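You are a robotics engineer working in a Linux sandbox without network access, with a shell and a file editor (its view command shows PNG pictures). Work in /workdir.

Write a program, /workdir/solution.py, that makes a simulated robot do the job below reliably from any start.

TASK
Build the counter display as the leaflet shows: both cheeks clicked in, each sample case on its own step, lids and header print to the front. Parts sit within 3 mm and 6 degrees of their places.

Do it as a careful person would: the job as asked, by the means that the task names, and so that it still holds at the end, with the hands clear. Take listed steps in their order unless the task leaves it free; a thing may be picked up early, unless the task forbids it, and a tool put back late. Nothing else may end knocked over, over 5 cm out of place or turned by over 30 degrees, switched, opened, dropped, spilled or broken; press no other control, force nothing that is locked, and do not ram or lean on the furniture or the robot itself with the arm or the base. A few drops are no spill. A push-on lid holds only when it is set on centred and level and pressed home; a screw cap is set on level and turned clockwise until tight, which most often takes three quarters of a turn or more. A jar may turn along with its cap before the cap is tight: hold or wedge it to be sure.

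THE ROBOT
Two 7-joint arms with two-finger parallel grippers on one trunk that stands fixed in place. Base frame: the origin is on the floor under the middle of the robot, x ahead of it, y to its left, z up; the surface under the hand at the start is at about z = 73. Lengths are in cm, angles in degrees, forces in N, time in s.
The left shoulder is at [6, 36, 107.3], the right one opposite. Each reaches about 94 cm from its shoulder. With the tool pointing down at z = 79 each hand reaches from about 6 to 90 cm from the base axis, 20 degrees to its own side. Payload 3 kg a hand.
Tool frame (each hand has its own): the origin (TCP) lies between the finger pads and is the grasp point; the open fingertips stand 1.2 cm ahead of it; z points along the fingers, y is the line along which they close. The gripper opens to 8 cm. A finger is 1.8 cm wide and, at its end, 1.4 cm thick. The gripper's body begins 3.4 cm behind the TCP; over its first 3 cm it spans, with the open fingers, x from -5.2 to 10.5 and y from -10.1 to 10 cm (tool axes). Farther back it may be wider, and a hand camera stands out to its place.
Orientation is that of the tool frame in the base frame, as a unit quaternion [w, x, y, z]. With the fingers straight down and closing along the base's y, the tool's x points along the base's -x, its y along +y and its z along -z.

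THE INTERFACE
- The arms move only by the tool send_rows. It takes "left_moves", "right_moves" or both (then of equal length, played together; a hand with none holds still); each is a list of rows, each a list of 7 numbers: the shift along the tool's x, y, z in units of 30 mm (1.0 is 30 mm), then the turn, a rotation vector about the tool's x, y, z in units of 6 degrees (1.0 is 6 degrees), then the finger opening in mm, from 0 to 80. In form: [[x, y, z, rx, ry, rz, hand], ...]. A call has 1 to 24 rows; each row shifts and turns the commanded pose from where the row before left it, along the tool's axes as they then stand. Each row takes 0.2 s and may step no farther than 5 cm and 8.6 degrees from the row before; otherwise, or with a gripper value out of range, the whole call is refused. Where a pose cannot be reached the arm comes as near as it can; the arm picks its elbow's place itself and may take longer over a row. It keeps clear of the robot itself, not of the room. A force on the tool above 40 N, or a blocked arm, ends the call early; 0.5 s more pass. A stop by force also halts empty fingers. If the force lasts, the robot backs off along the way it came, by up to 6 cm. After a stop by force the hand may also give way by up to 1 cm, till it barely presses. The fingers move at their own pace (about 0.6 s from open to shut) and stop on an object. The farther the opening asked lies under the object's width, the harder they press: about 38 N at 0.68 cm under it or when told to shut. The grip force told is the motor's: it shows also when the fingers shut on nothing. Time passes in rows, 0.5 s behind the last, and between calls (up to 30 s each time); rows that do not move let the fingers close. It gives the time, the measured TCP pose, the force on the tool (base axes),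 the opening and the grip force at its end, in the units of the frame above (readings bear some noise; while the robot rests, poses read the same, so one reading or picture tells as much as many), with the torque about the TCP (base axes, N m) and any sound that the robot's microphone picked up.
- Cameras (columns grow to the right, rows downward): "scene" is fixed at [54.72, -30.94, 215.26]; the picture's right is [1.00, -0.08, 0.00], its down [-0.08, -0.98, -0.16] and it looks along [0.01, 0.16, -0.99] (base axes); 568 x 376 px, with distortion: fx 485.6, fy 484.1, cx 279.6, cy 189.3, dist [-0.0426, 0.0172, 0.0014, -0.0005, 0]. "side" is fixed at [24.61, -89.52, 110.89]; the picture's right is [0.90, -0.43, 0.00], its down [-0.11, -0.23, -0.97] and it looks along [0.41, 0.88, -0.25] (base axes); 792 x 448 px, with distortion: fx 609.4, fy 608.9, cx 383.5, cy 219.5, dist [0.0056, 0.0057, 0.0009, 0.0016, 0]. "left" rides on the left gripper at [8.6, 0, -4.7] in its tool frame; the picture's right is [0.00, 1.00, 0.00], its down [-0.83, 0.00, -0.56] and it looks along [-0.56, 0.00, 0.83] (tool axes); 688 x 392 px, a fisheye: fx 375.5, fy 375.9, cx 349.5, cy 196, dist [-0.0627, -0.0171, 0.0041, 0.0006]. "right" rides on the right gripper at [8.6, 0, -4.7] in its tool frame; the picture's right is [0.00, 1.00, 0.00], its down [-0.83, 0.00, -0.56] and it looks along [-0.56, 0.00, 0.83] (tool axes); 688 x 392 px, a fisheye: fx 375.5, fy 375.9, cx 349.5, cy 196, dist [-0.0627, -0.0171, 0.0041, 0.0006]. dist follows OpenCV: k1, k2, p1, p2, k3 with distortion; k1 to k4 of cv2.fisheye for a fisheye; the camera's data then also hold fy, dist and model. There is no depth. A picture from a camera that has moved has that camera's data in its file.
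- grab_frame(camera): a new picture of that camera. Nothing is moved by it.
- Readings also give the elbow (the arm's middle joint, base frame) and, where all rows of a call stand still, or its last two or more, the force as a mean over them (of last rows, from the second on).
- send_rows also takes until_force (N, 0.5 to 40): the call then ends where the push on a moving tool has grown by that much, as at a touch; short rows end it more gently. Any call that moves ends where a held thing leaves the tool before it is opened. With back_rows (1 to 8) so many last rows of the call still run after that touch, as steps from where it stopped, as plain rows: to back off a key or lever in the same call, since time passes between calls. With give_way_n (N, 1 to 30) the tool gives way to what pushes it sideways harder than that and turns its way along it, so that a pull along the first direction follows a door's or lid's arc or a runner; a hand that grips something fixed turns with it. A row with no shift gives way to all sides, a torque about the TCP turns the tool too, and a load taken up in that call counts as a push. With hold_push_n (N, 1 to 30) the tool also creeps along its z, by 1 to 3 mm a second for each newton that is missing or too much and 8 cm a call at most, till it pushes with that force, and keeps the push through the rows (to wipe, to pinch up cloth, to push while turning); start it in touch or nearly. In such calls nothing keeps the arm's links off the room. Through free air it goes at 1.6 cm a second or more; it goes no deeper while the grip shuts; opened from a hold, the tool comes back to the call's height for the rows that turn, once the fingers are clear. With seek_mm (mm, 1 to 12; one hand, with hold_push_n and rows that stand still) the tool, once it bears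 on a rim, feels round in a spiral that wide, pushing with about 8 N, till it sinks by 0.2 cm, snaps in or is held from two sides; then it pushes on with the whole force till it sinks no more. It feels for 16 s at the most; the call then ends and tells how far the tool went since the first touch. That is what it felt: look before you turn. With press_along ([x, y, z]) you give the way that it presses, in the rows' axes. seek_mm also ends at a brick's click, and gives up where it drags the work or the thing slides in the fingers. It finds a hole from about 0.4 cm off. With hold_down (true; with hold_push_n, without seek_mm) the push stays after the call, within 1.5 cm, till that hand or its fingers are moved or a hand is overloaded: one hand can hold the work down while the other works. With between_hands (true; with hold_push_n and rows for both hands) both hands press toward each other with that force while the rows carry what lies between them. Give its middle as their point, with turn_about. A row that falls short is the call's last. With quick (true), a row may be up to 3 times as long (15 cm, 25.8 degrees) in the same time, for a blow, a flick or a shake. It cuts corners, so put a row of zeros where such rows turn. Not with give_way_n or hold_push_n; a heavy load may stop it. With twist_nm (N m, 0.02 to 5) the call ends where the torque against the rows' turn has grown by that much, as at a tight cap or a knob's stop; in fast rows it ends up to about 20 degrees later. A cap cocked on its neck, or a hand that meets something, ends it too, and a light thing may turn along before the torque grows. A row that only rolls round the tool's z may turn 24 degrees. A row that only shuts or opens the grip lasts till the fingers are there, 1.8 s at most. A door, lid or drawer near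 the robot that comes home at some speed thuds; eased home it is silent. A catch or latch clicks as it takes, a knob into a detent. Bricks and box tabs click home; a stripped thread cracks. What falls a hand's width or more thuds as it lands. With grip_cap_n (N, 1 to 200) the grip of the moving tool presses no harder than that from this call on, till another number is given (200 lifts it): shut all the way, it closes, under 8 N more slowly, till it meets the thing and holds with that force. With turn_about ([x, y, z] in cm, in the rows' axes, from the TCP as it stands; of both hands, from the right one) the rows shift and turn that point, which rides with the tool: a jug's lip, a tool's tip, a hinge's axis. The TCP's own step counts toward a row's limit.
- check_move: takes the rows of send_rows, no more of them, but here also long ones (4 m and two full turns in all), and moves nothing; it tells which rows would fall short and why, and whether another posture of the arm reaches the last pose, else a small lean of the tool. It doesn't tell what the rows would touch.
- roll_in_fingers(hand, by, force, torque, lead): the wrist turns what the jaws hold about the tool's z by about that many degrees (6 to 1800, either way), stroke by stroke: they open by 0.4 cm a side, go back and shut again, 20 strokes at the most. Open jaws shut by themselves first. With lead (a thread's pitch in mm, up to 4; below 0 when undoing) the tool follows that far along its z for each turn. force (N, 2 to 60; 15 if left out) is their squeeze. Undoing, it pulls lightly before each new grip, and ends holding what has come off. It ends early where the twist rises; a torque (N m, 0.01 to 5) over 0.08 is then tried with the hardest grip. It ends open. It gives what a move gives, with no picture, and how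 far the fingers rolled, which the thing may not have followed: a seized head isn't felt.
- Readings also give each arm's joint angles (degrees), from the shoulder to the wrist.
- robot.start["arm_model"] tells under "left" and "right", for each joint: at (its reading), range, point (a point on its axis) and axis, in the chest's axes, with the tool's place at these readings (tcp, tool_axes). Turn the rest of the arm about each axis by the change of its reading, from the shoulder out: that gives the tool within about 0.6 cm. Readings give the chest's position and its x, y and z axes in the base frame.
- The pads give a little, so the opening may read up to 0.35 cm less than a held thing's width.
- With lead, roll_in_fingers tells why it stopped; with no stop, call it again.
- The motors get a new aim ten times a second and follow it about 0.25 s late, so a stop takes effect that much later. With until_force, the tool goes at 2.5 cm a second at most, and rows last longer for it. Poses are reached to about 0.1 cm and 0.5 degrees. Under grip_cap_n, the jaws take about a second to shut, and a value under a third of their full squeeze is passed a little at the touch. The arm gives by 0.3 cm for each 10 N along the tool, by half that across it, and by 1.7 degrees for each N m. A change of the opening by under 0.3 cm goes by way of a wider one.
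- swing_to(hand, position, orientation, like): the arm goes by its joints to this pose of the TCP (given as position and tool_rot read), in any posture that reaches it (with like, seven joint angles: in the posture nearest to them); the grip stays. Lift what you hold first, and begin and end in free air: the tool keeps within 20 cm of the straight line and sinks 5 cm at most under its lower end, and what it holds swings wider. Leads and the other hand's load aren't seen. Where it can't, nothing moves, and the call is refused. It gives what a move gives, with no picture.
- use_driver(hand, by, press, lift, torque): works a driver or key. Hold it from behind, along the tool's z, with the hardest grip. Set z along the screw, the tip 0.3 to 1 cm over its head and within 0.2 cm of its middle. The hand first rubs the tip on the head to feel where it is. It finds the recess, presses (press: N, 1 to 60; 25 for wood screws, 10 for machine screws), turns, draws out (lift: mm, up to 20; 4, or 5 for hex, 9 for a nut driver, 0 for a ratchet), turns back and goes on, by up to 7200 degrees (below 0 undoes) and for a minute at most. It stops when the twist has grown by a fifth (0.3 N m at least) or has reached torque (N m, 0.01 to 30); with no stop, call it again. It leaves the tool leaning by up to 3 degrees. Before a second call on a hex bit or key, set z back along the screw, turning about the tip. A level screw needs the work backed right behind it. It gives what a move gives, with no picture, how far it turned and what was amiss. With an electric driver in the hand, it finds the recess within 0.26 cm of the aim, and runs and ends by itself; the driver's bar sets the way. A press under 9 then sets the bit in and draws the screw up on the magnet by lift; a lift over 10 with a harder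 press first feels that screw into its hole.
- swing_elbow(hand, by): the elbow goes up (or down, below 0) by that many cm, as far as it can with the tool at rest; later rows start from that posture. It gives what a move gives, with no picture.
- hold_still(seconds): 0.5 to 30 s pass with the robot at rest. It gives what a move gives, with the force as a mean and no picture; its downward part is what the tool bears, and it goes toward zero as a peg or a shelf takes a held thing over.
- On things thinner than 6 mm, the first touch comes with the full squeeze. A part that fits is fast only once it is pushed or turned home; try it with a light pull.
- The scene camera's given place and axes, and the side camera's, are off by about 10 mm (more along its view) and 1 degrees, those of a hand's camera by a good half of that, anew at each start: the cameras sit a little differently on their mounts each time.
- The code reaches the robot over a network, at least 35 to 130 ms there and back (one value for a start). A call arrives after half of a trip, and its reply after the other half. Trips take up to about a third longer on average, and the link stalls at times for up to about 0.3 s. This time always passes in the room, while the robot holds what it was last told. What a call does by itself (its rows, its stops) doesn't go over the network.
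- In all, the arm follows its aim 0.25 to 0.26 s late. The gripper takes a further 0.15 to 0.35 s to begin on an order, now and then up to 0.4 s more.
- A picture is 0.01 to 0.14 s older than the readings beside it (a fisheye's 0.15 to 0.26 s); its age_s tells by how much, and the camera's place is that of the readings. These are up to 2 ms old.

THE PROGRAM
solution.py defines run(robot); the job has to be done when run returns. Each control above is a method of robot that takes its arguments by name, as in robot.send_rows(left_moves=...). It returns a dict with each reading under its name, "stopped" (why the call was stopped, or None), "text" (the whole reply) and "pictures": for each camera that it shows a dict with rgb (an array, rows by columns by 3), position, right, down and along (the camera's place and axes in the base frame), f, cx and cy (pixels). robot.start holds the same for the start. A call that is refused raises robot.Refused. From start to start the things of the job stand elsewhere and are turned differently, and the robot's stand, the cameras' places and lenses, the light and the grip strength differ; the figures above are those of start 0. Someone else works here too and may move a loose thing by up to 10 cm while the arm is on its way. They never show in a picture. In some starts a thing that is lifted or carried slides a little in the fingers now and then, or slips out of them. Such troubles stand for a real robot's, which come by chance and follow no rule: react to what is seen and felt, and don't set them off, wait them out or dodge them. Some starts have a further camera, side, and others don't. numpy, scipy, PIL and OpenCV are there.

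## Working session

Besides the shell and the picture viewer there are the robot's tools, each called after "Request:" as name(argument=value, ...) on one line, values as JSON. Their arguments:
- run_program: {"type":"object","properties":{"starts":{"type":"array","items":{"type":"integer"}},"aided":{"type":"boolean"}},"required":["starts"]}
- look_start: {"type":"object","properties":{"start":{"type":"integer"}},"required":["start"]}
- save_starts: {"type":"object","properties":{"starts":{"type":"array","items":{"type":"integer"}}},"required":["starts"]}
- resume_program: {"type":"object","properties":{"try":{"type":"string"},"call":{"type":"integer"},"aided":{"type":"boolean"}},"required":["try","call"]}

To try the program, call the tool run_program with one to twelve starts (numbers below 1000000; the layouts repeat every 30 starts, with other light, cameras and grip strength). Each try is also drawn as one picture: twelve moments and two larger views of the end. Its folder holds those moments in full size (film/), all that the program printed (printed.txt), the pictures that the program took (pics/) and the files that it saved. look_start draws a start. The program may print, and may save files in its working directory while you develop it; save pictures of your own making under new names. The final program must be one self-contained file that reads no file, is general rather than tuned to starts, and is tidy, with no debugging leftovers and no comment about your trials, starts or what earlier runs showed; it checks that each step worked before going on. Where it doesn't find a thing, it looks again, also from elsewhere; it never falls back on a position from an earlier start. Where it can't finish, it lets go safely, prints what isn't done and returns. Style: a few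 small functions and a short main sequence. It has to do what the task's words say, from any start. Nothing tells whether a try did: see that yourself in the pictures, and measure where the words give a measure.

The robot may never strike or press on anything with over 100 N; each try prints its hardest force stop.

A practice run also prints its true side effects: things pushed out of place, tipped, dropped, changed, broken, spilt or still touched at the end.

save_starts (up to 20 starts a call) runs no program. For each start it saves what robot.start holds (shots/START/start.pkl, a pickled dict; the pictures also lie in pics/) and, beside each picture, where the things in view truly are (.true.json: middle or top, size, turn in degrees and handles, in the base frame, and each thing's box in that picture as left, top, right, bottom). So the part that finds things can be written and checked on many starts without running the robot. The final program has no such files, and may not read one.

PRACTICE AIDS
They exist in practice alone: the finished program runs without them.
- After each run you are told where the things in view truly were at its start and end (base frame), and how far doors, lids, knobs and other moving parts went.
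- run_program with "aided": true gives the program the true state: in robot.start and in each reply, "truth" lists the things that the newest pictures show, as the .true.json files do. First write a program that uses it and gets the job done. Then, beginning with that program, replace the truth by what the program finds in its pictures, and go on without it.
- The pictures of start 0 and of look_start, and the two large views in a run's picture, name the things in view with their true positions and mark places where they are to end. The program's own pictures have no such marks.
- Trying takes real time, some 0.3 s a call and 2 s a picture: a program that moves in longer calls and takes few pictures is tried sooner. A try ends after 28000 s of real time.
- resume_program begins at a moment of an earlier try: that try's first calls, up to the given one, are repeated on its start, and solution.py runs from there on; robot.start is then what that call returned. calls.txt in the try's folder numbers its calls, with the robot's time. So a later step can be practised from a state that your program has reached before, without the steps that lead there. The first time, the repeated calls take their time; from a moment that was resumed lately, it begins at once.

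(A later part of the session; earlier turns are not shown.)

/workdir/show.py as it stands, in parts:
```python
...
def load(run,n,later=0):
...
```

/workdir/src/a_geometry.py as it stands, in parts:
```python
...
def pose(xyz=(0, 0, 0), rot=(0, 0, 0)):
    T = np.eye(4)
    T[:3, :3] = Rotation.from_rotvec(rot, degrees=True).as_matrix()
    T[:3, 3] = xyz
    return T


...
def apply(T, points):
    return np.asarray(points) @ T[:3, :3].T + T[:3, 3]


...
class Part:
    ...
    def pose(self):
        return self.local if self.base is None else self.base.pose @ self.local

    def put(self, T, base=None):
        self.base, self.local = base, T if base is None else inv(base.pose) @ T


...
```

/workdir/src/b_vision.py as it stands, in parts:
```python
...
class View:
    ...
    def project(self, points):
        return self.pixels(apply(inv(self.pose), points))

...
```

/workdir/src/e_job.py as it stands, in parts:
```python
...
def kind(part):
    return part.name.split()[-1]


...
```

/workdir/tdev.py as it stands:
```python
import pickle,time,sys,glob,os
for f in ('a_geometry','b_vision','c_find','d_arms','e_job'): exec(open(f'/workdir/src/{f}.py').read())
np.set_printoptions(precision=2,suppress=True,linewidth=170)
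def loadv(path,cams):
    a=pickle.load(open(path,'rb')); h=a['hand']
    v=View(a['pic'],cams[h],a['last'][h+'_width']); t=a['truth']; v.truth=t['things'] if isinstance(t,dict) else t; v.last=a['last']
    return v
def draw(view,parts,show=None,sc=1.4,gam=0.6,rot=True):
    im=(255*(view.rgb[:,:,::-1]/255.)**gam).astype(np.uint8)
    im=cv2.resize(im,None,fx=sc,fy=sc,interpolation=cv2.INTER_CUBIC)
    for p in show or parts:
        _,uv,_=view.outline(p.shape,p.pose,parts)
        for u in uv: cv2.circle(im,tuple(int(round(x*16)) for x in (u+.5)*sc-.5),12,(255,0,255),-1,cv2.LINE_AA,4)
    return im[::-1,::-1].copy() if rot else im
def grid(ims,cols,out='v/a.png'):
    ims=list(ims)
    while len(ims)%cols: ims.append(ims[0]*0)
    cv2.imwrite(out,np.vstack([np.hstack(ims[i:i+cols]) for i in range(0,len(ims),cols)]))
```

```bash
cd /workdir && cat src/c_find.py src/d_arms.py
```

```text
# ---------------------------------------------------------------- telling parts by colour and print

HUES = {"red": (355, 14), "yellow": (48, 14), "green": (135, 32), "blue": (220, 20), "orange": (22, 12)}
CELL = 0.2


def likeness(rgb, colour):
    """How much each pixel of a plan view looks like a part of that colour."""
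    if colour == "clear":                                      # the cut edge of a clear lip shines
        grey = rgb.mean(2) + 5
        ridge = grey / cv2.morphologyEx(grey, cv2.MORPH_OPEN, np.ones((5, 5))) - 1
        return cv2.GaussianBlur(ridge / 0.3, (0, 0), 0.7).clip(0, 1)
    matt = cv2.morphologyEx(rgb.clip(0, 255), cv2.MORPH_OPEN, np.ones((5, 5)))
    hue, saturation, value = cv2.split(cv2.cvtColor(matt, cv2.COLOR_RGB2HSV))
    if colour == "black":
        return ((70 - value) / 30).clip(0, 1) * ((30 - saturation * value) / 12).clip(0, 1)
    middle, width = HUES[colour]
    return ((2 - abs((hue - middle + 180) % 360 - 180) / width / 0.75).clip(0, 1)
            * ((saturation * value / (value + 10) - 0.3) / 0.2).clip(0, 1))


def find_tops(views, frame, side, colour, size, known):
    """Poses on one side of a frame at which the views agree on the top of a box of that colour, best first."""
    x, y = np.meshgrid(np.arange(-32, 20, CELL), side * 28 + np.arange(-24, 24, CELL), indexing="ij")
    points = apply(frame, np.stack([x, y, np.full_like(x, size[2])], -1))
    coarse = points[::4, ::4]
    carved, count = np.ones(x.shape, np.float32), np.zeros(x.shape)
    for view in views:
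        seen = view.sees(coarse.reshape(-1, 3), known).reshape(coarse.shape[:2])
        seen = cv2.resize(seen.astype(np.float32), x.shape[::-1]) > 0.9
        carved[seen] = np.minimum(carved, likeness(sample(view.rgb, view.project(points)), colour))[seen]
        count += seen
    carved *= count >= 2
    marks = np.arange(-45, 46) * CELL
    yaws, scores = np.arange(-90, 90, 3), []
    for yaw in np.radians(yaws):
        beyond = np.maximum(abs(marks[:, None] * np.cos(yaw) + marks * np.sin(yaw)) - size[0] / 2,
                            abs(marks * np.cos(yaw) - marks[:, None] * np.sin(yaw)) - size[1] / 2)
        inner, ring = (0.5 - beyond / CELL).clip(0, 1), (beyond > 0.3) & (beyond < 0.9)
        scores.append(cv2.filter2D(carved, -1, inner / inner.sum() - ring / ring.sum()))
    best, yaw = np.max(scores, 0), yaws[np.argmax(scores, 0)]
    while best.max() > 0.4:
        at = np.unravel_index(best.argmax(), best.shape)
        T = pose((x[at], y[at], 0), (0, 0, yaw[at]))
        yield frame @ T
        near = abs(apply(inv(T), np.stack([x, y, 0 * x], -1)))
        best[(near[..., 0] < size[0] + 1.5) & (near[..., 1] < size[1])] = 0


def face_picture(view, part, parts, heights):
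    """The face of a part that is turned to the camera, spread flat: colours, what is seen, and where."""
    toward = np.sign(apply(inv(part.pose), view.pose[:3, 3])[0])
    across, z = np.meshgrid(np.arange(-5.2, 5.2, 0.05), np.arange(*heights, 0.05))
    points = apply(part.pose, np.stack([0 * z + toward * part.shape.size[0] / 2, toward * across, z], -1))
    seen = cv2.erode(view.sees(points.reshape(-1, 3), parts).reshape(z.shape).astype(np.uint8), np.ones((13, 13))) > 0
    return sample(view.rgb, view.project(points)), seen, across, z


def print_contrast(view, part, parts):
    """How much busier a face is where a lid or header has its lettering; None if too little is seen."""
    rgb, seen, across, z = face_picture(view, part, parts, (2, 5.8) if part.shape is CASE else (4, 14))
    grey = np.sqrt(rgb.clip(0).max(2) + 10)
    detail = abs(cv2.GaussianBlur(grey, (0, 0), 1.2) - cv2.GaussianBlur(grey, (0, 0), 4))
    if part.shape is CASE:
        lettered = [abs(across - column) < 0.55 for column in (-3.3, -1.2, 2.6)]
        blank = [abs(across - column) < 0.3 for column in (-4.7, 0.3, 4.2)]
    else:
        lettered, blank = [z > 9], [z < 6.5]
    levels = [[detail[zone & seen].mean() for zone in zones if (zone & seen).sum() > 250] for zones in (lettered, blank)]
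    return np.median(levels[0]) / np.median(levels[1]) if all(levels) else None


# ---------------------------------------------------------------- arms

class Arm(Part):
    """A hand: its measured pose, the pose that it is told to hold, and its camera."""

    def __init__(self, robot, name, side):
        super().__init__(name, None)
        self.robot, self.side, self.camera, self.snaps = robot, side, Camera(), 0
        self.read(robot.start)
        self.aim, self.opening = self.pose, 8.0

    def read(self, reply):
        w, x, y, z = reply[f"{self.name}_tool_rot"]
        self.local = pose(reply[f"{self.name}_position"], Rotation.from_quat((x, y, z, w)).as_rotvec(degrees=True))
        self.width = reply[f"{self.name}_width"]
        self.shape = hand_shape(round(self.width, 1))
        self.reply = reply
        self.snaps += "snap" in reply["text"]

    def reaches(self, T, spare=0.5):
        """Whether the wrist is within the arm's length, and the hand's turn within its range."""
        wrist = T[:3, 3] - 20.7 * T[:3, 2] - (6, 36 * self.side, 107.3)
        along = wrist @ T[:3, 2]
        return (math.hypot(along, norm(wrist - along * T[:3, 2]) - 8.8) < 71.9 - spare
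                and -125 < -self.side * heading(T) < 170)

    def send(self, poses, **options):
        """Plays the poses as rows.  Returns why the robot stopped early, or None."""
        for first in range(0, len(poses), 24):
            rows = []
            for T in poses[first:first + 24]:
                rows.append([*map(float, six(inv(self.aim) @ T) / (3, 3, 3, 6, 6, 6)), 10.0 * self.opening])
                self.aim = T
            self.read(self.robot.send_rows(**{f"{self.name}_moves": rows}, **options))
            if self.reply["stopped"] or "out of reach" in self.reply["text"]:
                self.aim = self.pose
                return self.reply["stopped"] or "out of reach"
        return None

    def go(self, goal, step=4.0):
        stopped = self.send(steps(self.aim, goal, step))
        if stopped == "out of reach" and norm(goal[:3, 3] - self.pose[:3, 3]) > 0.3:
            stopped = self.send(steps(self.aim, goal, step))
        if stopped and (stopped != "out of reach" or norm(goal[:3, 3] - self.pose[:3, 3]) > 3):
            raise Trouble(f"the {self.name} hand did not get there: {stopped}")

    def settle(self, goal, rise=1.0):
        """Comes down onto a pose from a little above it, taking out on the way what the arm misses it by."""
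        allowance = np.eye(4)
        for height in (rise, 0.6 * rise, 0.3 * rise, 0):
            target = up(goal, height)
            self.go(target @ allowance, 2.0)
            miss = 0.7 * six(inv(self.pose) @ target)
            allowance = allowance @ pose(miss[:3], miss[3:])

    def lower(self, depth, force, step=0.3):
        """Goes straight down until something pushes back with that force; tells whether it did."""
        start = self.aim
        stopped = self.send(steps(start, up(start, -depth), step), until_force=force)
        if stopped and "as was asked" not in stopped:
            raise Trouble(f"the {self.name} hand was stopped: {stopped}")
        if stopped:
            self.aim = up(start, self.pose[2, 3] - start[2, 3])
        return bool(stopped)

    def fingers(self, opening):
        self.opening = opening
        self.send([self.aim] * 4)

    def picture(self):
        self.read(self.robot.hold_still(seconds=0.5))
        return View(self.robot.grab_frame(camera=self.name)["pictures"][self.name], self.camera, self.width)


class Bench:
    """The two arms and all that is known to stand on the kit board."""

    def __init__(self, robot):
        self.arms = {side: Arm(robot, name, side) for name, side in (("left", 1), ("right", -1))}
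        self.foot = Part("foot", FOOT, pose((62, 0, BOARD)))
        self.parts = [self.foot]

    def things(self, but=()):
        return [thing for thing in self.parts + list(self.arms.values()) if thing not in but]

    def room(self, arm, T):
        """How near a hand at that pose, with what it holds, comes to the parts and the board."""
        load = [part for part in self.parts if part.base is arm]
        others = [part for part in self.parts if part not in load]
        bodies = [(arm.shape, T)] + [(part.shape, T @ part.local) for part in load]
        return min(min(clearance(shape, at, others), apply(at, shape.points)[:, 2].min() - BOARD - 1)
                   for shape, at in bodies)

    def route(self, arm, goal):
        """The lowest way to a pose that passes clear above everything."""
        start = arm.aim
        if all(self.room(arm, T) > 2 for T in [start] + steps(start, goal, 2.5, 10)):
            return [goal]
        for level in max(start[2, 3], goal[2, 3]) + np.arange(0, 30, 1.5):
            a, b = (up(T, level - T[2, 3]) for T in (start, goal))
            if all(self.room(arm, T) > 1.2 for T in [a] + steps(a, b, 2, 10)):
                return [T for T, last in ((a, start), (b, a), (goal, b)) if not np.allclose(T, last, atol=1e-3)]
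        raise Trouble(f"no clear way for the {arm.name} hand")

    def travel(self, arm, goal):
        """Goes to a pose; the other hand is parked first if it is in the way."""
        route, other = self.route(arm, goal), self.arms[-arm.side]
        passed = [T for a, b in zip([arm.aim] + route, route) for T in steps(a, b, 3, 15)]
        if other.aim[1, 3] * other.side < PARK[1] - 1 and any(clearance(arm.shape, T, [other]) < 4.5 for T in passed):
            self.park(other)
        for corner in route:
            arm.go(corner)

    def park(self, arm):
        for corner in self.route(arm, tool(np.multiply(PARK, (1, arm.side, 1)))):
            arm.go(corner)

    def aim_camera(self, arm, target, distance, yaw, lean, shy=False):
        """Points a hand's camera at a point, as nearly as the arm can; if shy, well off the other hand."""
        changes = itertools.product((0, 3, 6, 10), (0, 15, -15, 30), (0, 10, -10, 20, 30, 40))
        for farther, outward, lower in sorted(changes, key=lambda c: 3 * c[0] + abs(c[1]) + abs(c[2])):
            T = tool((0, 0, 0), yaw - arm.side * outward, lean + lower)
            T = pose(target - apply(T @ MOUNT, (0, 0, distance + farther))) @ T
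            if (arm.reaches(T) and self.room(arm, T) > 2.5
                    and not (shy and clearance(arm.shape, T, [self.arms[-arm.side]]) < 4.9)):
                return self.travel(arm, T)
        raise Trouble(f"the {arm.name} hand finds no place to look from")

    def look(self, arm, frame, target, distance, yaw, lean, shy=False):
        """A picture of a point; the point and the yaw are given in a frame."""
        arm.opening = 8.0
        self.aim_camera(arm, apply(frame, target), distance, heading(frame) + yaw, lean, shy)
        return arm.picture()
```

```bash
cd /workdir && cat src/e_job.py src/z_dev.py build.sh
```

```text
# ---------------------------------------------------------------- surveying the kit

MOUNT_PLAY = (0.6, 0.6, 0.6, 0.7, 0.7, 0.7)        # sigmas of shifts and turns, as fit takes them
FOOT_PLAY = (0.3, 0.3, 0.001, 0.001, 0.001, 1)
STANDING = (0.4, 0.4, 0.02, 0.01, 1, 2)
IN_FINGERS = (0.04, 0.5, 0.5, 4, 0.3, 0.3)
SEATED = (0.2, 0.2, 0.2, 1.5, 1.5, 1.5)
# Looks of the left hand, mirrored for the right one: point on the board, distance, yaw, lean.
FOOT_LOOKS = (((-3, 0, 4), 30, 30, 10), ((-3, 0, 4), 27, 0, -15), ((0, 0, 4), 30, -50, 28),
              ((-2, 0, 4), 27, -90, 0), ((-4, 6, 4), 28, -90, -20))
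SIDE_LOOKS = (((-4, 28, 4), 30, -10, -10), ((-12, 28, 4), 27, -90, -20), ((4, 28, 4), 27, -90, -20))
COLOURS = ("black", "red", "yellow", "green", "blue")          # the leaflet's order, from the front


def tour(bench, arm, looks):
    return [bench.look(arm, bench.foot.pose, (x, arm.side * y, z), distance, arm.side * yaw, lean)
            for (x, y, z), distance, yaw, lean in looks]


def calibrate(bench, arm, views):
    """Finds how a hand's camera really sits, so that all its views agree on where the foot is."""
    foot, corners, sightings = bench.foot, np.array([(-10, 7, 2), (-10, -7, 2), (9, 7, 10), (9, -7, 10)]), []
    for view in views:
        ghost = Part("foot", FOOT, foot.pose)
        search([view], bench.parts[1:], ghost, (2.4, 2.4, 2.4, 0, 0, 0), (0.3, 0.3, 0.6, 1, 1, 1), 3)
        fit([view], [ghost] + bench.parts[1:], {ghost: (0.7, 0.7, 0.7, 1.5, 1.5, 2)}, (7, 5, 3, 2))
        sightings.append((view.reported, apply(inv(view.pose) @ ghost.pose, corners), support([view], [ghost], ghost) ** 2))

    def misses(x):
        mount, placed = pose(x[:3], x[3:6]), apply(foot.pose @ pose((*x[6:8], 0), (0, 0, x[8])), corners)
        return np.concatenate([weight * (apply(T @ mount, seen) - placed).ravel() / 0.15 for T, seen, weight in sightings]
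                              + [x / (*MOUNT_PLAY, 2, 2, 3)])

    x = least_squares(misses, np.zeros(9), loss="soft_l1").x
    arm.camera.local, foot.local = pose(x[:3], x[3:6]), foot.pose @ pose((*x[6:8], 0), (0, 0, x[8]))
    fit(views, bench.parts, {arm.camera: MOUNT_PLAY, foot: FOOT_PLAY}, (4, 3, 2, 2))
    if support(views, bench.parts, foot) < 0.7:
        raise Trouble("the foot was not found")


def survey_foot(bench):
    """Finds the foot and the cheeks beside it, and calibrates both cameras."""
    foot, views = bench.foot, []
    for side, arm in bench.arms.items():
        arm.go(tool((48, side * 22, 114), 0, -8))
    overview = [arm.picture() for arm in bench.arms.values()]
    search(overview, [], foot, (20, 20, 0, 0, 0, 24), (1, 1, 1, 1, 1, 4), 5)
    cheeks = [Part(f"{arm.name} cheek", cheek_shape(side), foot.pose @ pose((0, side * 16, 0), (0, 0, 90)))
              for side, arm in bench.arms.items()]
    for cheek in cheeks:
        search(overview, [foot], cheek, (5, 8, 0, 0, 0, 8), (0.5, 1, 1, 1, 1, 4), 5)
    bench.parts += cheeks
    for arm, first in zip(bench.arms.values(), overview):
        bench.park(bench.arms[-arm.side])
        own = tour(bench, arm, FOOT_LOOKS)
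        calibrate(bench, arm, own + [first])
        views += own
    bench.park(bench.arms[-1])
    for cheek in cheeks:
        search(views, [foot], cheek, (1.2, 1.5, 0, 0, 0, 3), (0.15, 0.3, 1, 1, 1, 1), 3)
        fit(views, bench.parts, {cheek: STANDING}, (2.5, 2, 2))
    fit(views, bench.parts, {foot: FOOT_PLAY, **{arm.camera: MOUNT_PLAY for arm in bench.arms.values()}},
        (2.5, 2, 2))
    return cheeks, overview


def survey_plates(bench, overview):
    """Finds the lips and the header on the left of the board."""
    views, frame = tour(bench, bench.arms[1], SIDE_LOOKS) + overview[:1], bench.foot.pose
    header = Part("header", HEADER, frame @ pose((0, 28, 0)))
    search(views + overview[1:], bench.parts, header, (18, 10, 0, 0, 0, 12), (0.6, 0.6, 1, 1, 1, 6), 5)
    search(views, bench.parts, header, (0.8, 0.8, 0, 0, 2, 4), (0.1, 0.2, 1, 1, 1, 1), 3)
    bench.parts.append(header)
    fit(views, bench.parts, {header: STANDING}, (2.5, 2, 2))
    tops = list(itertools.islice(find_tops(views, frame, 1, "clear", LIP.size, bench.parts), 5))
    lips = [Part("lip", LIP, T) for T in sorted(tops, key=lambda T: T[0, 3])]
    bench.parts += lips
    return lips, header


def survey_cases(bench, cases):
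    """Finds these cases on the right of the board."""
    bench.parts = bench.parts + [case for case in cases if case not in bench.parts and case.local is not None]
    views = tour(bench, bench.arms[-1], SIDE_LOOKS)
    known = [part for part in bench.parts if part not in cases]
    options = {case: [T for T in itertools.islice(find_tops(views, bench.foot.pose, -1, case.name.split()[0], (2.4, 12.3, 7.9),
                                                            known), 4) if clearance(CASE, T, known) > -0.3] for case in cases}
    for case in cases:
        if not options[case]:
            raise Trouble(f"the {case.name} was not found")
        case.put(options[case][0])
    bench.parts = known + cases
    for case in reversed(cases):
        case.put(max((refined(views, bench.parts, case, T) for T in options[case]), key=lambda found: found[0])[1])


def refined(views, parts, part, T):
    """The pose near T at which an upright part best fits the views, and how well."""
    part.put(T)
    search(views, [other for other in parts if other is not part], part, (1, 1, 0, 0, 0, 9), (0.15, 0.25, 1, 1, 1, 1.5), 3)
    fit(views, parts, {part: (0.4, 0.4, 0.02, 0.01, 0.01, 2)}, (3, 2, 2))
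    return support(views, parts, part), part.pose


def read_face(bench, part):
    """Turns the pose of a case so that its lettered face is its front."""
    if abs(heading(part.pose)) > 90:
        part.put(part.pose @ turn(180))
    for lean in (0, -15):
        view = bench.look(bench.arms[-1], part.pose, (-1.2, 0, 5.5), 18, 0, lean)
        fit([view], bench.parts, {part: (0.2, 0.2, 0.01, 0.01, 0.01, 1)}, (4, 3, 2))
        contrast = print_contrast(view, part, bench.parts)
        if contrast:
            return part.put(part.pose @ turn(180 * (contrast < 1.9)))
    raise Trouble(f"the face of the {part.name} cannot be seen")


# ---------------------------------------------------------------- moving a part

def kind(part):
    return part.name.split()[-1]


def finger_gap(part):
    return {"cheek": 3.0, "lip": 2.2, "case": 3.5, "header": 2.2}[kind(part)]


def drop_height(part):
    """From how high above its place a part is let down."""
    return {"cheek": 1.6, "lip": 5.6, "case": 7.0, "header": 7.1}[kind(part)]


def grips(bench, part):
    """Hands and their poses on the top edge of a part, the plainest first."""
    own = 1 if apply(inv(bench.foot.pose), part.pose[:3, 3])[1] > 0 else -1
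    if kind(part) == "cheek":
        return [(bench.arms[own], tool((0, 0.3, 9.2), -90, 15))]
    height = {"lip": 3.0, "case": 7.55, "header": 14.2}[kind(part)]
    options = itertools.product((own, -own), (0, 1.25, -1.25, 2.5, -2.5, 3.5, 5.4), range(0, 95, 5))
    return [(bench.arms[side], tool((0, side * offset, height), -90 * side, lean))
            for side, offset, lean in sorted(options, key=lambda o: 6 * (o[0] != own) + abs(o[1]) + o[2] / 6)]


def choose_grip(bench, part, goal, height):
    """A hand and grip with which a part can be taken where it is and let down at the goal."""
    shape, others = hand_shape(finger_gap(part)), [other for other in bench.parts if other is not part]
    for least in (0.5, 0.2, 0):
        for arm, grip in grips(bench, part):
            start, end = upright(part.pose) @ grip, goal @ grip
            top = up(end, height + 1)
            if (all(arm.reaches(T) for T in (start, up(start, top[2, 3] - start[2, 3]), top, end))
                    and clearance(shape, grip, [Part(part.name, part.shape, np.eye(4))]) > 0.3
                    and all(clearance(shape, up(T, rise), others) > least for T in (start, end) for rise in (0, 2, 5))):
                return arm, grip
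    raise Trouble(f"no hand can take the {part.name} to its place")


def pick(bench, arm, part, grip):
    """Looks at a part once more from just above it and grips it."""
    arm.opening = finger_gap(part)
    bench.travel(arm, up(upright(part.pose) @ grip, 3.5))
    views = [arm.picture()]
    fit(views, bench.parts, {part: (0.2, 0.2, 0.01, 0.01, 0.2, 1)}, (5, 3, 2))
    if support(views, bench.parts, part) < 0.3:
        raise Trouble(f"the {part.name} is no longer where it was")
    arm.go(up(upright(part.pose) @ grip, 3.0))
    if arm.lower(3.0, 4, 0.5):
        arm.go(up(arm.aim, 3))
        raise Trouble(f"the fingers met something at the {part.name}")
    arm.fingers(0)
    part.put(arm.pose @ inv(grip), arm)
    if abs(arm.width - part.shape.size[0]) > 0.3 or arm.width < 0.12:
        raise Trouble(f"the fingers missed the {part.name}")


def both_views(bench, arm, target):
    """Pictures of a point by the working hand and, slantwise from the front, by the other one."""
    other = bench.arms[-arm.side]
    frame = pose(target, (0, 0, heading(bench.foot.pose)))
    return [bench.look(other, frame, (0, 0, 0), 28, arm.side * 40, 28, shy=True), arm.picture()]


def gauge(bench, arm, part):
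    """Measures how a part lies in the fingers, and where the foot is."""
    views = both_views(bench, arm, apply(part.pose, part.shape.middle * (1, 1, 0.5)))
    fit(views, bench.things(), {bench.foot: FOOT_PLAY}, (4, 3, 2))
    search(views, bench.things([part]), part, (0, 1.5, 1.5, 9, 0, 0), (1, 0.1, 0.1, 1, 1, 1), 1)
    fit(views, bench.things(), {bench.foot: FOOT_PLAY, part: IN_FINGERS}, (2.5, 2, 2))


def insert(bench, arm, part, place):
    """Carries a held part over its place and lets it down until it is home."""
    foot, height = bench.foot, drop_height(part)
    aside = pose((0, 1.3 * np.sign(place[1, 3]) * (kind(part) == "cheek"), height + 1))
    bench.travel(arm, foot.pose @ aside @ place @ inv(part.local))
    for _ in range(3):
        gauge(bench, arm, part)
        goal = foot.pose @ place @ inv(part.local)
        arm.settle(up(goal, height))
        arm.lower(height + 0.5, 4)
        if arm.pose[2, 3] - goal[2, 3] < 0.4:
            if kind(part) == "cheek":
                arm.lower(1.4, 18, 0.15)
            return
        arm.go(up(goal, height + 1), 2)
    raise Trouble(f"the {part.name} does not go in")


def let_go(bench, arm, part, base=None):
    arm.fingers(finger_gap(part))
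    part.put(part.pose, base)
    arm.go(up(arm.aim, 4), 2)


def check_place(bench, arm, part, place):
    views = both_views(bench, arm, apply(part.pose, part.shape.middle))
    part.put(bench.foot.pose @ place, bench.foot)
    fit(views, bench.things(), {bench.foot: FOOT_PLAY, part: SEATED}, (3, 2, 2))


def install(bench, part, place):
    arm, grip = choose_grip(bench, part, bench.foot.pose @ place, drop_height(part))
    pick(bench, arm, part, grip)
    insert(bench, arm, part, place)
    let_go(bench, arm, part, bench.foot)
    check_place(bench, arm, part, place)


def slide_header(bench, header):
    """Slides the header along its holder, out of the hand's way to the lips."""
    goal = upright(header.pose) @ pose((0, -7, 0))
    arm, grip = choose_grip(bench, header, goal, 0)
    pick(bench, arm, header, grip)
    arm.go(up(arm.aim, 0.15))
    arm.go(arm.aim @ inv(grip) @ pose((0, -7, 0)) @ grip, 1)
    arm.lower(0.6, 3)
    let_go(bench, arm, header)


def run(robot):
    bench = Bench(robot)
    cheeks, overview = survey_foot(bench)
    lips, header = survey_plates(bench, overview)
    cases = [Part(f"{colour} case", CASE) for colour in COLOURS]
    survey_cases(bench, cases)
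    for cheek, side in zip(cheeks, (1, -1)):
        install(bench, cheek, pose((0, side * 7.1, 0.6), (0, 0, 90)))
    slide_header(bench, header)
    for step in range(5):
        install(bench, lips.pop(), pose((4 * step - 10, 0, 1.8 + 2 * step)))
    for step, case in enumerate(cases):
        read_face(bench, case)
        install(bench, case, pose((4 * step - 8, 0, 1.8 + 2 * step)))
    install(bench, header, pose((10, 0, 9.8)))
    for arm in bench.arms.values():
        bench.park(arm)


# ---------------------------------------------------------------- DEV ONLY
import pickle, sys, traceback, time
np.set_printoptions(precision=2, suppress=True, linewidth=200)
D = dict(n=0, truth={}, bench=None, log=[])
def log(*a):
    D['log'].append(' '.join(str(x) for x in a)); open('log.txt', 'a').write(D['log'][-1] + '\n')
def caller():
    return '/'.join(f.name for f in traceback.extract_stack() if f.name in ('survey_foot','survey_plates','survey_cases','read_face','pick','gauge','check_place','slide_header','insert','relocate','recover','put_back'))
def state():
    b = D['bench']
    return [(p.name, p.pose, p.base.name if p.base is not None else None) for p in b.parts], {a.name: (a.pose, a.width, a.camera.local) for a in b.arms.values()}
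def picture(self):
    self.read(self.robot.hold_still(seconds=0.5))
    r = self.robot.grab_frame(camera=self.name)
    t = r.get('truth') or []
    t = t['things'] if isinstance(t, dict) else t
    D['last_truth'] = t
    D['n'] += 1
    pickle.dump(dict(pic=r['pictures'][self.name], hand=self.name, last={k: v for k, v in self.reply.items() if k not in ('pictures', 'truth')}, truth=t, state=state(), tag=caller()), open('p%03d.pkl' % D['n'], 'wb'))
    log('pic', D['n'], self.name, caller(), 't', self.reply['t'])
    v = View(r['pictures'][self.name], self.camera, self.width); v.truth = t; v.n = D['n']
    return v
Arm.picture = picture
_send = Arm.send
def send(self, poses, **o):
    r = _send(self, poses, **o); q = self.reply
    extra = [l for l in q['text'].split('\n') if not l.startswith(('left_', 'right_', 'chest', 't:', 'stops so far', 'left joints', 'right joints'))]
    log('   ', self.name[0], caller(), len(poses), o or '', self.pose[:3, 3], 'e', np.r_[self.pose[:3, 3] - poses[-1][:3, 3], six(self.pose @ inv(poses[-1]))[3:]], 'F', q[self.name + '_ft_force'], q[self.name + '_ft_torque'], 'w', self.width, 't', q['t'], [e[:150].replace('the force on the tool changed by as much as was asked','touch').split('; the commanded')[0] for e in extra] or '')
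    return r
Arm.send = send
def true_error(part, views):
    key = {'case': part.name.split()[0] + ' sample', 'foot': 'foot', 'lip': 'lip'}.get(kind(part), part.name)
    c = apply(part.pose, (0, 0, {'case': 4, 'foot': 4.9, 'lip': 1.9, 'header': 7.6, 'cheek': 7.8}[kind(part)]))
    if kind(part) == 'cheek': c = c + part.pose[:3, 0] * (-0.2 if 'left' in part.name else 0.2)
    ts = [t for v in views for t in getattr(v, 'truth', []) if key in t['name']]
    if not ts: return None
    t = min(ts, key=lambda t: norm(c - t['centre']))
    return np.r_[c - t['centre'], (heading(part.pose) - t['yaw']) % 90 if 0 else (heading(part.pose) - t['yaw'] + 45) % 90 - 45, t['tilt']]
_fit = fit
def fit(views, parts, free, reaches=(6, 4, 2.5, 2)):
    before = {p: p.local for p in free}
    _fit(views, parts, free, reaches)
    for p in free:
        if isinstance(p, Part):
            log('  fit', caller(), p.name, [getattr(v,'n',0) for v in views], 'moved', six(inv(before[p]) @ p.local), 'err', true_error(p, views), 'sup', np.array([support([v], parts, p) for v in views]))
_search = search
def search(views, parts, part, *a):
    before = part.local
    _search(views, parts, part, *a)
    log('  search', part.name, 'moved', six(inv(before) @ part.local))
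_choose = choose_grip
def choose_grip(bench, part, *a, **k):
    t0 = time.process_time()
    arm, grip = _choose(bench, part, *a, **k)
    log('GRIP', part.name, arm.name, grip[:3, 3], 'lean', round(math.degrees(math.acos(min(1, -grip[2, 2])))), 'cpu %.1f' % (time.process_time() - t0))
    return arm, grip
_pc = print_contrast
def print_contrast(view, part, parts):
    r = _pc(view, part, parts); log('  contrast', part.name, r); return r
_init = Bench.__init__
def init(self, robot):
    _init(self, robot); D['bench'] = self
Bench.__init__ = init
_run = run
def run(robot):
    try:
        _run(robot)
    except Exception as e:
        log(traceback.format_exc()); print('EXC', repr(e), caller(), D['n'])
    print('t', D['bench'].arms[1].reply['t'], 'pics', D['n'], 'cpu %.0f' % time.process_time())
cd /workdir
if [ "$1" = final ]; then cat src/[a-y]_*.py > solution.py; else cat src/[a-z]_*.py > solution.py; fi
python -m pyflakes solution.py 2>/dev/null; python -c "import ast;ast.parse(open('solution.py').read())"; wc -l solution.py
```

```bash
cd /workdir && ls runs | tail -20; cat lv.py; cat show.py; for s in 14 23; do echo == $s; tail -22 runs/008_start$s/log.txt | cut -c1-330; done
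```

```text
003_start4
004_start4
005_start4
006_start15
006_start16
006_start2
006_start22
006_start23
006_start7
007_start0
007_start14
007_start22
007_start23
008_start0
008_start1
008_start14
008_start22
008_start23
008_start28
import sys,re
# lv.py run from to [filter-regex]
run=sys.argv[1]; a=int(sys.argv[2]); b=int(sys.argv[3]); f=sys.argv[4] if len(sys.argv)>4 else '.'
n=0
for l in open(f'runs/{run}/log.txt'):
    if l.startswith('pic '): n=int(l.split()[1]); continue
    if not a<=n<=b or re.match(r'  File|Traceback|    [a-z_]{2}|\s*[~^]',l): continue
    l=re.sub(r' +',' ',l.strip()).replace('[ ','[').replace(' ]',']').replace('. ',' ').replace('.]',']').replace('-0 ','0 ').replace('-0]','0]').replace(', ',' ').replace("{'until_force': ",'{').replace('0.','.').replace('insert/gauge','gauge')
    l=re.sub(r"'stopped in row \d+ \(\w+ hand\): ","'",l)
    if re.search(f,l): print(n,l[:230])
# show.py run cols scale n1 n2 ... : pictures with the outlines as the program believed them when taken
from tdev import *
def shape_of(n):
    k=n.split()[-1]
    return {'foot':FOOT,'lip':LIP,'case':CASE,'header':HEADER}.get(k) or cheek_shape(1 if 'left' in n else -1)
def load(run,n,later=0):
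    a=pickle.load(open(f'runs/{run}/p{n:03d}.pkl','rb')); ps,arms=a['state']
    cam=Camera(); cam.local=arms[a['hand']][2]
    v=View(a['pic'],cam,a['last'][a['hand']+'_width']); v.truth=a['truth']; v.last=a['last']; v.tag=a['tag']; v.n=n
    A={h:Part(h,hand_shape(round(w,1)),T) for h,(T,w,c) in arms.items()}
    for h in A: A[h].camera=cam if h==a['hand'] else None
    P=[Part(nm,shape_of(nm),T) for nm,T,b in ps]
    for p,(nm,T,b) in zip(P,ps):
        if b: p.put(T,P[0] if b=='foot' else A[b])
    return v,P,A
if __name__=='__main__':
    ims=[]
    for n in sys.argv[4:]:
        run=sys.argv[1]
        if ':' in n: run,n=n.split(':')
        plain=n.endswith('p'); v,P,A=load(run,int(n.rstrip('p')))
        im=draw(v,[] if plain else P+[x for x in A.values() if x.camera is None],sc=float(sys.argv[3]))
        cv2.putText(im,f'{run} {n} {v.tag}',(5,15),0,.5,(0,255,255)); ims.append(im)
    grid(ims,int(sys.argv[2]))
== 14
    ~~~~~~^^^^^^^^^^^^^^^^^^^^^^^^^
  File "solution.py", line 794, in insert
    gauge(bench, arm, part)
    ~~~~~^^^^^^^^^^^^^^^^^^
  File "solution.py", line 782, in gauge
    views = both_views(bench, arm, apply(part.pose, part.shape.middle * (1, 1, 0.5)))
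  File "solution.py", line 777, in both_views
    return [bench.look(other, frame, (0, 0, 0), 28, arm.side * 40, 28, shy=True), arm.picture()]
            ~~~~~~~~~~^^^^^^^^^^^^^^^^^^^^^^^^^^^^^^^^^^^^^^^^^^^^^^^^^^^^^^^^^^
  File "solution.py", line 594, in look
    self.aim_camera(arm, apply(frame, target), distance, heading(frame) + yaw, lean, shy)
    ~~~~~~~~~~~~~~~^^^^^^^^^^^^^^^^^^^^^^^^^^^^^^^^^^^^^^^^^^^^^^^^^^^^^^^^^^^^^^^^^^^^^^
  File "solution.py", line 588, in aim_camera
    return self.travel(arm, T)
           ~~~~~~~~~~~^^^^^^^^
  File "solution.py", line 574, in travel
    arm.go(corner)
    ~~~~~~^^^^^^^^
  File "solution.py", line 507, in go
    raise Trouble(f"the {self.name} hand did not get there: {stopped}")
<run_path>.Trouble: the right hand did not get there: out of reach

== 23
  File "solution.py", line 922, in run
    _run(robot)
    ~~~~^^^^^^^
  File "solution.py", line 847, in run
    install(bench, lips.pop(), pose((4 * step - 10, 0, 1.8 + 2 * step)))
    ~~~~~~~^^^^^^^^^^^^^^^^^^^^^^^^^^^^^^^^^^^^^^^^^^^^^^^^^^^^^^^^^^^^^
  File "solution.py", line 820, in install
    pick(bench, arm, part, grip)
    ~~~~^^^^^^^^^^^^^^^^^^^^^^^^
  File "solution.py", line 758, in pick
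    bench.travel(arm, up(upright(part.pose) @ grip, 3.5))
    ~~~~~~~~~~~~^^^^^^^^^^^^^^^^^^^^^^^^^^^^^^^^^^^^^^^^^
  File "solution.py", line 572, in travel
    self.park(other)
    ~~~~~~~~~^^^^^^^
  File "solution.py", line 578, in park
    arm.go(corner)
    ~~~~~~^^^^^^^^
  File "solution.py", line 507, in go
    raise Trouble(f"the {self.name} hand did not get there: {stopped}")
<run_path>.Trouble: the left hand did not get there: out of reach
```

```bash
cd /workdir && cat t10.py; cat tdev.py; ls runs/008_start28 | head -30; tail -5 runs/008_start28/calls.txt; cat runs/008_start28/printed.txt | tail
```

```text
from show import *
import tdev
exec(open('src/z_dev.py').read().split('_fit = fit')[0].split('_send = Arm')[1].split('Arm.send = send')[1])
def pair(run,n):
    v1,P,A=load(run,n+1); v0,_,A0=load(run,n)
    for h in A:
        if A0[h].camera is not None: A[h].camera=v0.camera
    return [v0,v1],P,A
if __name__=='__main__':
  for run,n in (('007_start23',20),('007_start23',22),('007_start23',24),('007_start22',20)):
    V,P,A=pair(run,n); part=[p for p in P if p.base in A.values()][0]; things=P+list(A.values())
    fit(V,things,{P[0]:FOOT_PLAY},(4,3,2))
    l=part.local
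    search(V,[t for t in things if t is not part],part,(0,1.5,1.5,8,0,0),(1,.1,.1,1,1,1),1); print(six(inv(l)@part.local))
    fit(V,things,{P[0]:FOOT_PLAY,part:IN_FINGERS},(2.5,2,2))
    print(run,n,six(inv(l)@part.local),'err',true_error(part,V),true_error(P[0],V),[round(support([v],things,part),2) for v in V])
import pickle,time,sys,glob,os
for f in ('a_geometry','b_vision','c_find','d_arms','e_job'): exec(open(f'/workdir/src/{f}.py').read())
np.set_printoptions(precision=2,suppress=True,linewidth=170)
def loadv(path,cams):
    a=pickle.load(open(path,'rb')); h=a['hand']
    v=View(a['pic'],cams[h],a['last'][h+'_width']); t=a['truth']; v.truth=t['things'] if isinstance(t,dict) else t; v.last=a['last']
    return v
def draw(view,parts,show=None,sc=1.4,gam=0.6,rot=True):
    im=(255*(view.rgb[:,:,::-1]/255.)**gam).astype(np.uint8)
    im=cv2.resize(im,None,fx=sc,fy=sc,interpolation=cv2.INTER_CUBIC)
    for p in show or parts:
        _,uv,_=view.outline(p.shape,p.pose,parts)
        for u in uv: cv2.circle(im,tuple(int(round(x*16)) for x in (u+.5)*sc-.5),12,(255,0,255),-1,cv2.LINE_AA,4)
    return im[::-1,::-1].copy() if rot else im
def grid(ims,cols,out='v/a.png'):
    ims=list(ims)
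    while len(ims)%cols: ims.append(ims[0]*0)
    cv2.imwrite(out,np.vstack([np.hstack(ims[i:i+cols]) for i in range(0,len(ims),cols)]))
calls.txt
film
film.png
log.txt
p001.pkl
p002.pkl
p003.pkl
p004.pkl
p005.pkl
p006.pkl
p007.pkl
p008.pkl
p009.pkl
p010.pkl
p011.pkl
p012.pkl
p013.pkl
p014.pkl
p015.pkl
p016.pkl
p017.pkl
p018.pkl
p019.pkl
p020.pkl
p021.pkl
p022.pkl
p023.pkl
p024.pkl
p025.pkl
p026.pkl
422 579.5 s hold_still
423 579.5 s grab_frame
424 582.7 s send_rows
425 583.8 s hold_still
426 583.9 s grab_frame
EXC Trouble('the header is no longer where it was')  87
t 583.8 pics 87 cpu 73
```

```bash
cd /workdir && for s in 14 23; do echo == $s; grep -v '^  File\|^    [a-z_~^ ]*[(~^]' runs/008_start$s/log.txt | grep -B8 Traceback | cut -c1-420; done
```

```text
== 14
    l pick 4  [56.68 20.35 77.14] e [-0.03 -0.07 -0.06 -0.    0.16  0.02] F [0.4, 0.0, 0.1] [-0.04, 0.01, 0.01] w 0.26 t 235.4 
    r insert 6  [ 52.25 -16.21 109.93] e [-0.01  0.24 -0.07 -0.02  0.13 -0.4 ] F [0.4, 0.4, -0.7] [0.05, -0.01, -0.04] w 2.98 t 237.3 
    r insert 7  [ 44.82 -41.97 109.96] e [-0.18  0.03 -0.04  0.34 -0.23 -0.46] F [-1.9, 0.7, -0.2] [-0.01, -0.04, -0.01] w 2.98 t 239.3 
    l insert 4  [56.68 20.38 90.03] e [-0.03 -0.04 -0.07 -0.    0.16  0.02] F [0.0, 0.2, -1.0] [0.03, 0.01, 0.0] w 0.26 t 240.6 
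    l insert 8  [42.91 -6.94 90.07] e [ 0.14 -0.26 -0.03 -0.16  0.32  0.22] F [0.7, 0.3, 0.5] [-0.01, 0.04, 0.0] w 0.26 t 242.8 
    l insert 2  [42.85 -6.84 85.77] e [ 0.08 -0.16  0.17 -0.32  0.32  0.06] F [0.2, -0.9, -0.2] [0.0, -0.02, -0.02] w 0.26 t 243.7 
    r insert/gauge 10  [ 33.46 -25.93 101.33] e [  4.17  -5.3    3.25  -4.41   6.42 -10.7 ] F [0.9, 0.2, 0.4] [0.02, -0.02, 0.02] w 7.96 t 246.6 ['right hand out of reach, approached as far as the arm can: row 8 (row 8: joint 2, 4 at its end (1 is at the shoulder); short by 2.1 cm and 3.0 degrees']
    r insert/gauge 3  [ 33.45 -25.8  101.27] e [  4.16  -5.17   3.19  -4.34   6.32 -10.82] F [0.1, 1.0, 0.1] [0.01, 0.02, 0.0] w 7.96 t 247.3 ['right hand out of reach, approached as far as the arm can: row 1 (row 1: joint 2, 4 at its end (1 is at the shoulder); short by 2.3 cm and 4.0 degrees']
Traceback (most recent call last):
== 23
    r check_place 2  [ 61.15 -21.04  98.08] e [ 0.11 -0.43 -0.11 -0.12 -0.24  0.26] F [0.2, 0.4, 0.4] [-0.02, 0.03, 0.05] w 7.98 t 407.8 
pic 58 right check_place t 408.9
pic 59 left check_place t 410.2
  fit check_place foot [58, 59] moved [-0.02  0.01 -0.    0.   -0.    0.11] err [-0.13  0.09 -0.   -0.21  0.  ] sup [0.89 0.48]
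  fit check_place lip [58, 59] moved [ 0.04 -0.02 -0.02 -0.03  0.15 -0.11] err [ 0.01  0.16 -0.02 -0.32  0.  ] sup [0.8  0.88]
GRIP lip right [0. 0. 3.] lean 0 cpu 0.0
    l pick 6  [ 74.44  -9.44 100.84] e [-0.18  0.04 -9.16 -0.18 -0.11  0.29] F [-0.6, -1.1, -0.1] [0.02, 0.0, 0.02] w 2.15 t 412.6 ['left hand out of reach, approached as far as the arm can: row 4 (row 4: the arm is stretched; short by 2.2 cm and 0.0 degrees)']
    l pick 3  [ 74.23  -9.36 101.8 ] e [-0.39  0.12 -8.2  -0.1  -0.19  0.3 ] F [-0.7, 0.8, -0.3] [-0.02, 0.0, -0.02] w 2.15 t 413.5 ['left hand out of reach, approached as far as the arm can: row 1 (row 1: the arm is stretched; short by 2.1 cm and 0.0 degrees)']
Traceback (most recent call last):
```

```bash
cd /workdir && python show.py 008_start28 2 1.2 87 87p && python lv.py 008_start28 86 90
```

```text
86 fit check_place foot [85 86] moved [0 -.02 0 0 0 .04] err [-.02 0 0 .38 0] sup [.85 0]
86 fit check_place blue case [85 86] moved [.05 -.04 .07 -.02 -1.06 .83] err [-.04 .11 .06 .21 0] sup [.8 .59]
86 GRIP header left [0 1.25 14.2] lean 35 cpu .0
86 l pick 8 [81.93 27.71 91.88] e [-.3 .36 -.05 -.39 .3 .09] F [-.3 -.5 -.4] [-.01 .01 .02] w 2.27 t 582.7
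87 fit pick header [87] moved [.05 .01 0 0 -.02 .15] err [-.2 .31 .03 .48 3] sup [.28]
87 <run_path>.Trouble: the header is no longer where it was
```

View /workdir/v/a.png

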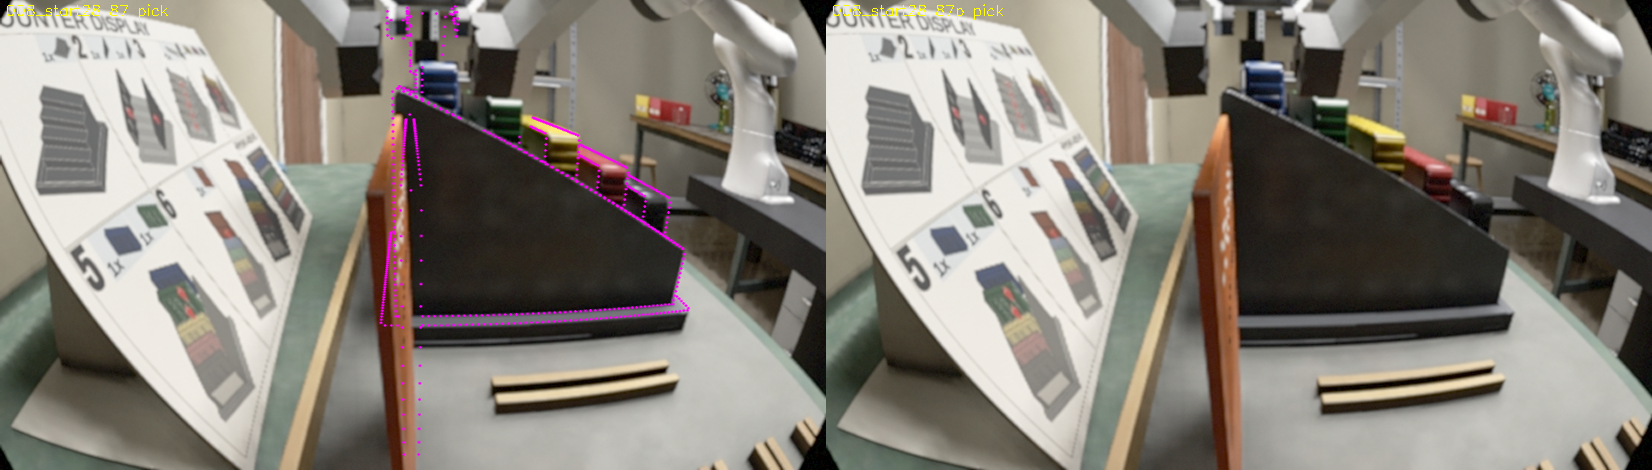

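```bash
cd /workdir && python lv.py 008_start28 55 86 'case|contrast' | grep -v 'read_face' | cut -c1-170 | head -50; python - <<'E'
import pickle
a=pickle.load(open('runs/008_start28/p080.pkl','rb'))
for t in a['truth']: print(t)
E
```

```text
57 contrast black case 4.132147
57 GRIP black case right [0 0 7.55] lean 0 cpu .7
58 fit pick black case [58] moved [-.05 .17 0 0 -.02 .4] err [.09 .18 0 .13 0] sup [.84]
60 search black case moved [0 .47 .4 1 0 0]
60 fit gauge black case [59 60] moved [.02 -.02 .09 -.08 .11 .03] err [.03 .12 .06 -.24 1] sup [.58 .56]
62 fit check_place black case [61 62] moved [.09 .03 .01 -.05 -.76 -.14] err [-.02 .18 0 .19 0] sup [.7 .42]
63 contrast red case 7.5005994
63 GRIP red case right [0 0 7.55] lean 0 cpu .8
64 fit pick red case [64] moved [-.09 .14 0 0 .01 .22] err [.07 .12 -.01 .09 0] sup [.76]
66 search red case moved [0 .4 0 0 0 0]
66 fit gauge red case [65 66] moved [.01 -.03 .08 .47 -.08 .03] err [.01 .14 .21 .35 0] sup [.58 .43]
68 fit check_place red case [67 68] moved [.08 -.04 0 -.24 -.42 -.46] err [-.02 .12 0 -1.09 0] sup [.71 .28]
69 contrast yellow case 8.0800495
69 GRIP yellow case right [0 0 7.55] lean 0 cpu 1.2
70 fit pick yellow case [70] moved [-.05 .11 0 0 .04 -.07] err [.07 .15 .01 -.21 0] sup [.76]
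72 search yellow case moved [0 .27 .2 1 0 0]
72 fit gauge yellow case [71 72] moved [.02 .04 -.09 -.24 -.03 .07] err [-.01 .08 .16 -.61 0] sup [.7 .46]
74 fit check_place yellow case [73 74] moved [.01 0 -.07 -.1 -.14 -.32] err [.02 .06 -.07 .14 0] sup [.73 .63]
75 contrast green case 6.103669
75 GRIP green case right [0 0 7.55] lean 15 cpu .6
76 fit pick green case [76] moved [-.06 .04 0 0 .02 -.3] err [.08 .09 0 -.13 0] sup [.7]
78 search green case moved [0 .9 -.1 0 0 0]
78 fit gauge green case [77 78] moved [0 -.09 .08 -.19 -.08 -.02] err [.01 .42 .08 -.62 1] sup [.69 .25]
80 fit check_place green case [79 80] moved [.08 -.04 -.07 -.73 -.22 -.27] err [.06 .36 -.07 -.89 0] sup [.71 .55]
81 contrast blue case 6.668168
81 GRIP blue case right [0 0 7.55] lean 45 cpu 1.3
82 fit pick blue case [82] moved [-.05 .01 0 0 -.01 -.07] err [.09 .03 .01 -.41 0] sup [.49]
84 search blue case moved [0 .6 .1 0 0 0]
84 fit gauge blue case [83 84] moved [-.01 .03 -.09 .38 .08 -.05] err [.02 .21 .14 .19 0] sup [.57 .62]
86 fit check_place blue case [85 86] moved [.05 -.04 .07 -.02 -1.06 .83] err [-.04 .11 .06 .21 0] sup [.8 .59]
{'name': 'display lip', 'centre': [78.6, 5.6, 85.9], 'size': [13.1, 0.3, 3.8], 'yaw': -90.0, 'tilt': 0, 'foot_top_z': [84.0, 87.8]}
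{'name': 'display lip', 'centre': [74.6, 5.6, 83.9], 'size': [13.1, 0.3, 3.8], 'yaw': -90.0, 'tilt': 0, 'foot_top_z': [82.0, 85.8]}
{'name': 'display lip', 'centre': [70.6, 5.6, 81.9], 'size': [13.1, 0.3, 3.8], 'yaw': -90.0, 'tilt': 0, 'foot_top_z': [80.0, 83.8]}
{'name': 'display lip', 'centre': [66.6, 5.6, 79.9], 'size': [13.1, 0.3, 3.8], 'yaw': -90.0, 'tilt': 0, 'foot_top_z': [78.0, 81.8]}
{'name': 'display lip', 'centre': [62.6, 5.6, 77.9], 'size': [13.1, 0.3, 3.8], 'yaw': -90.0, 'tilt': 0, 'foot_top_z': [76.0, 79.8]}
{'name': 'black sample case', 'centre': [64.7, 5.5, 80.0], 'size': [12.5, 2.5, 8.0], 'yaw': -90.0, 'tilt': 0, 'foot_top_z': [76.0, 84.0]}
{'name': 'red sample case', 'centre': [68.7, 5.5, 82.0], 'size': [12.5, 2.5, 8.0], 'yaw': -89.0, 'tilt': 0, 'foot_top_z': [78.0, 86.0]}
{'name': 'yellow sample case', 'centre': [72.6, 5.6, 84.0], 'size': [12.5, 2.5, 8.0], 'yaw': -90.0, 'tilt': 0, 'foot_top_z': [80.0, 88.0]}
{'name': 'green sample case', 'centre': [76.6, 5.3, 86.0], 'size': [12.5, 2.5, 8.0], 'yaw': -89.0, 'tilt': 0, 'foot_top_z': [82.0, 90.0]}
{'name': 'blue sample case', 'centre': [58.3, -22.9, 78.2], 'size': [12.5, 2.5, 8.0], 'yaw': -88.0, 'tilt': 0, 'foot_top_z': [74.2, 82.2]}
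{'name': 'header card', 'centre': [82.5, 25.8, 81.8], 'size': [13.1, 0.3, 15.2], 'yaw': -90.0, 'tilt': 3, 'foot_top_z': [74.2, 89.4]}
{'name': 'left cheek', 'centre': [72.6, 12.4, 82.6], 'size': [1.2, 21.3, 15.6], 'yaw': -90.0, 'tilt': 0, 'foot_top_z': [74.8, 90.4]}
{'name': 'right cheek', 'centre': [72.7, -1.2, 82.6], 'size': [1.2, 21.3, 15.6], 'yaw': -90.0, 'tilt': 0, 'foot_top_z': [74.8, 90.4]}
{'name': 'stepped display foot', 'centre': [72.7, 5.6, 79.1], 'size': [17.6, 23.2, 9.8], 'yaw': -90.0, 'tilt': 0, 'foot_top_z': [74.2, 84.0]}
{'name': 'display kit board', 'centre': [70.8, 5.5, 74.8], 'size': [88.0, 34.0, 3.6], 'yaw': -90.0, 'tilt': 0, 'foot_top_z': [73.0, 76.6]}
{'name': 'leaflet', 'centre': [102.1, 6.1, 86.3], 'size': [42.0, 19.3, 26.5], 'yaw': -83.0, 'tilt': 0, 'foot_top_z': [73.0, 99.5]}
```

```bash
cd /workdir && cat > t11.py <<'E'
# t11.py cols scale run:n:key[:halfw:halfh] ... crops around a part, with and without the outline at its TRUE pose
from show import *
def true_pose(v,p):
    key={'case':p.name.split()[0]+' sample','foot':'foot','lip':'lip'}.get(kind(p),p.name)
    off=np.array([(-0.2 if 'left' in p.name else 0.2) if kind(p)=='cheek' else 0,0,{'case':4,'foot':4.9,'lip':1.9,'header':7.6,'cheek':7.8}[kind(p)]])
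    c=apply(p.pose,off); ts=[t for t in v.truth if key in t['name']]
    if not ts: return p.pose
    t=min(ts,key=lambda t:norm(c-t['centre']))
    return pose(np.array(t['centre'])-c)@p.pose
if __name__=='__main__':
  ims=[];sc=float(sys.argv[2])
  for a in sys.argv[3:]:
    run,n,key,*wh=a.split(':'); w,h=map(int,wh) if wh else (130,100)
    v,P,A=load(run,int(n.rstrip('p'))); c=[p for p in P if key in p.name]; p=([q for q in c if q.base in A.values()] or c)[0]
    p.put(true_pose(v,p))
    im=draw(v,P+[x for x in A.values() if x.camera is None],[p],sc=sc,rot=False) if not n.endswith('p') else draw(v,[],sc=sc,rot=False)
    u=v.project(apply(p.pose,p.shape.middle)); u=np.clip(u,(w,h),(688-w,392-h))
    x0,y0=int((u[0]-w)*sc),int((u[1]-h)*sc)
    ims.append(cv2.resize(im[y0:y0+int(2*h*sc),x0:x0+int(2*w*sc)][::-1,::-1],(int(260*sc),int(200*sc))))
  grid(ims,int(sys.argv[1]))
E
python t11.py 3 2.2 008_start28:75p:green:170:130 008_start28:77p:green 008_start28:78p:green:170:130 008_start28:75:green:170:130 008_start28:77:green 008_start28:78:green:170:130
```

```text
(no output)
```

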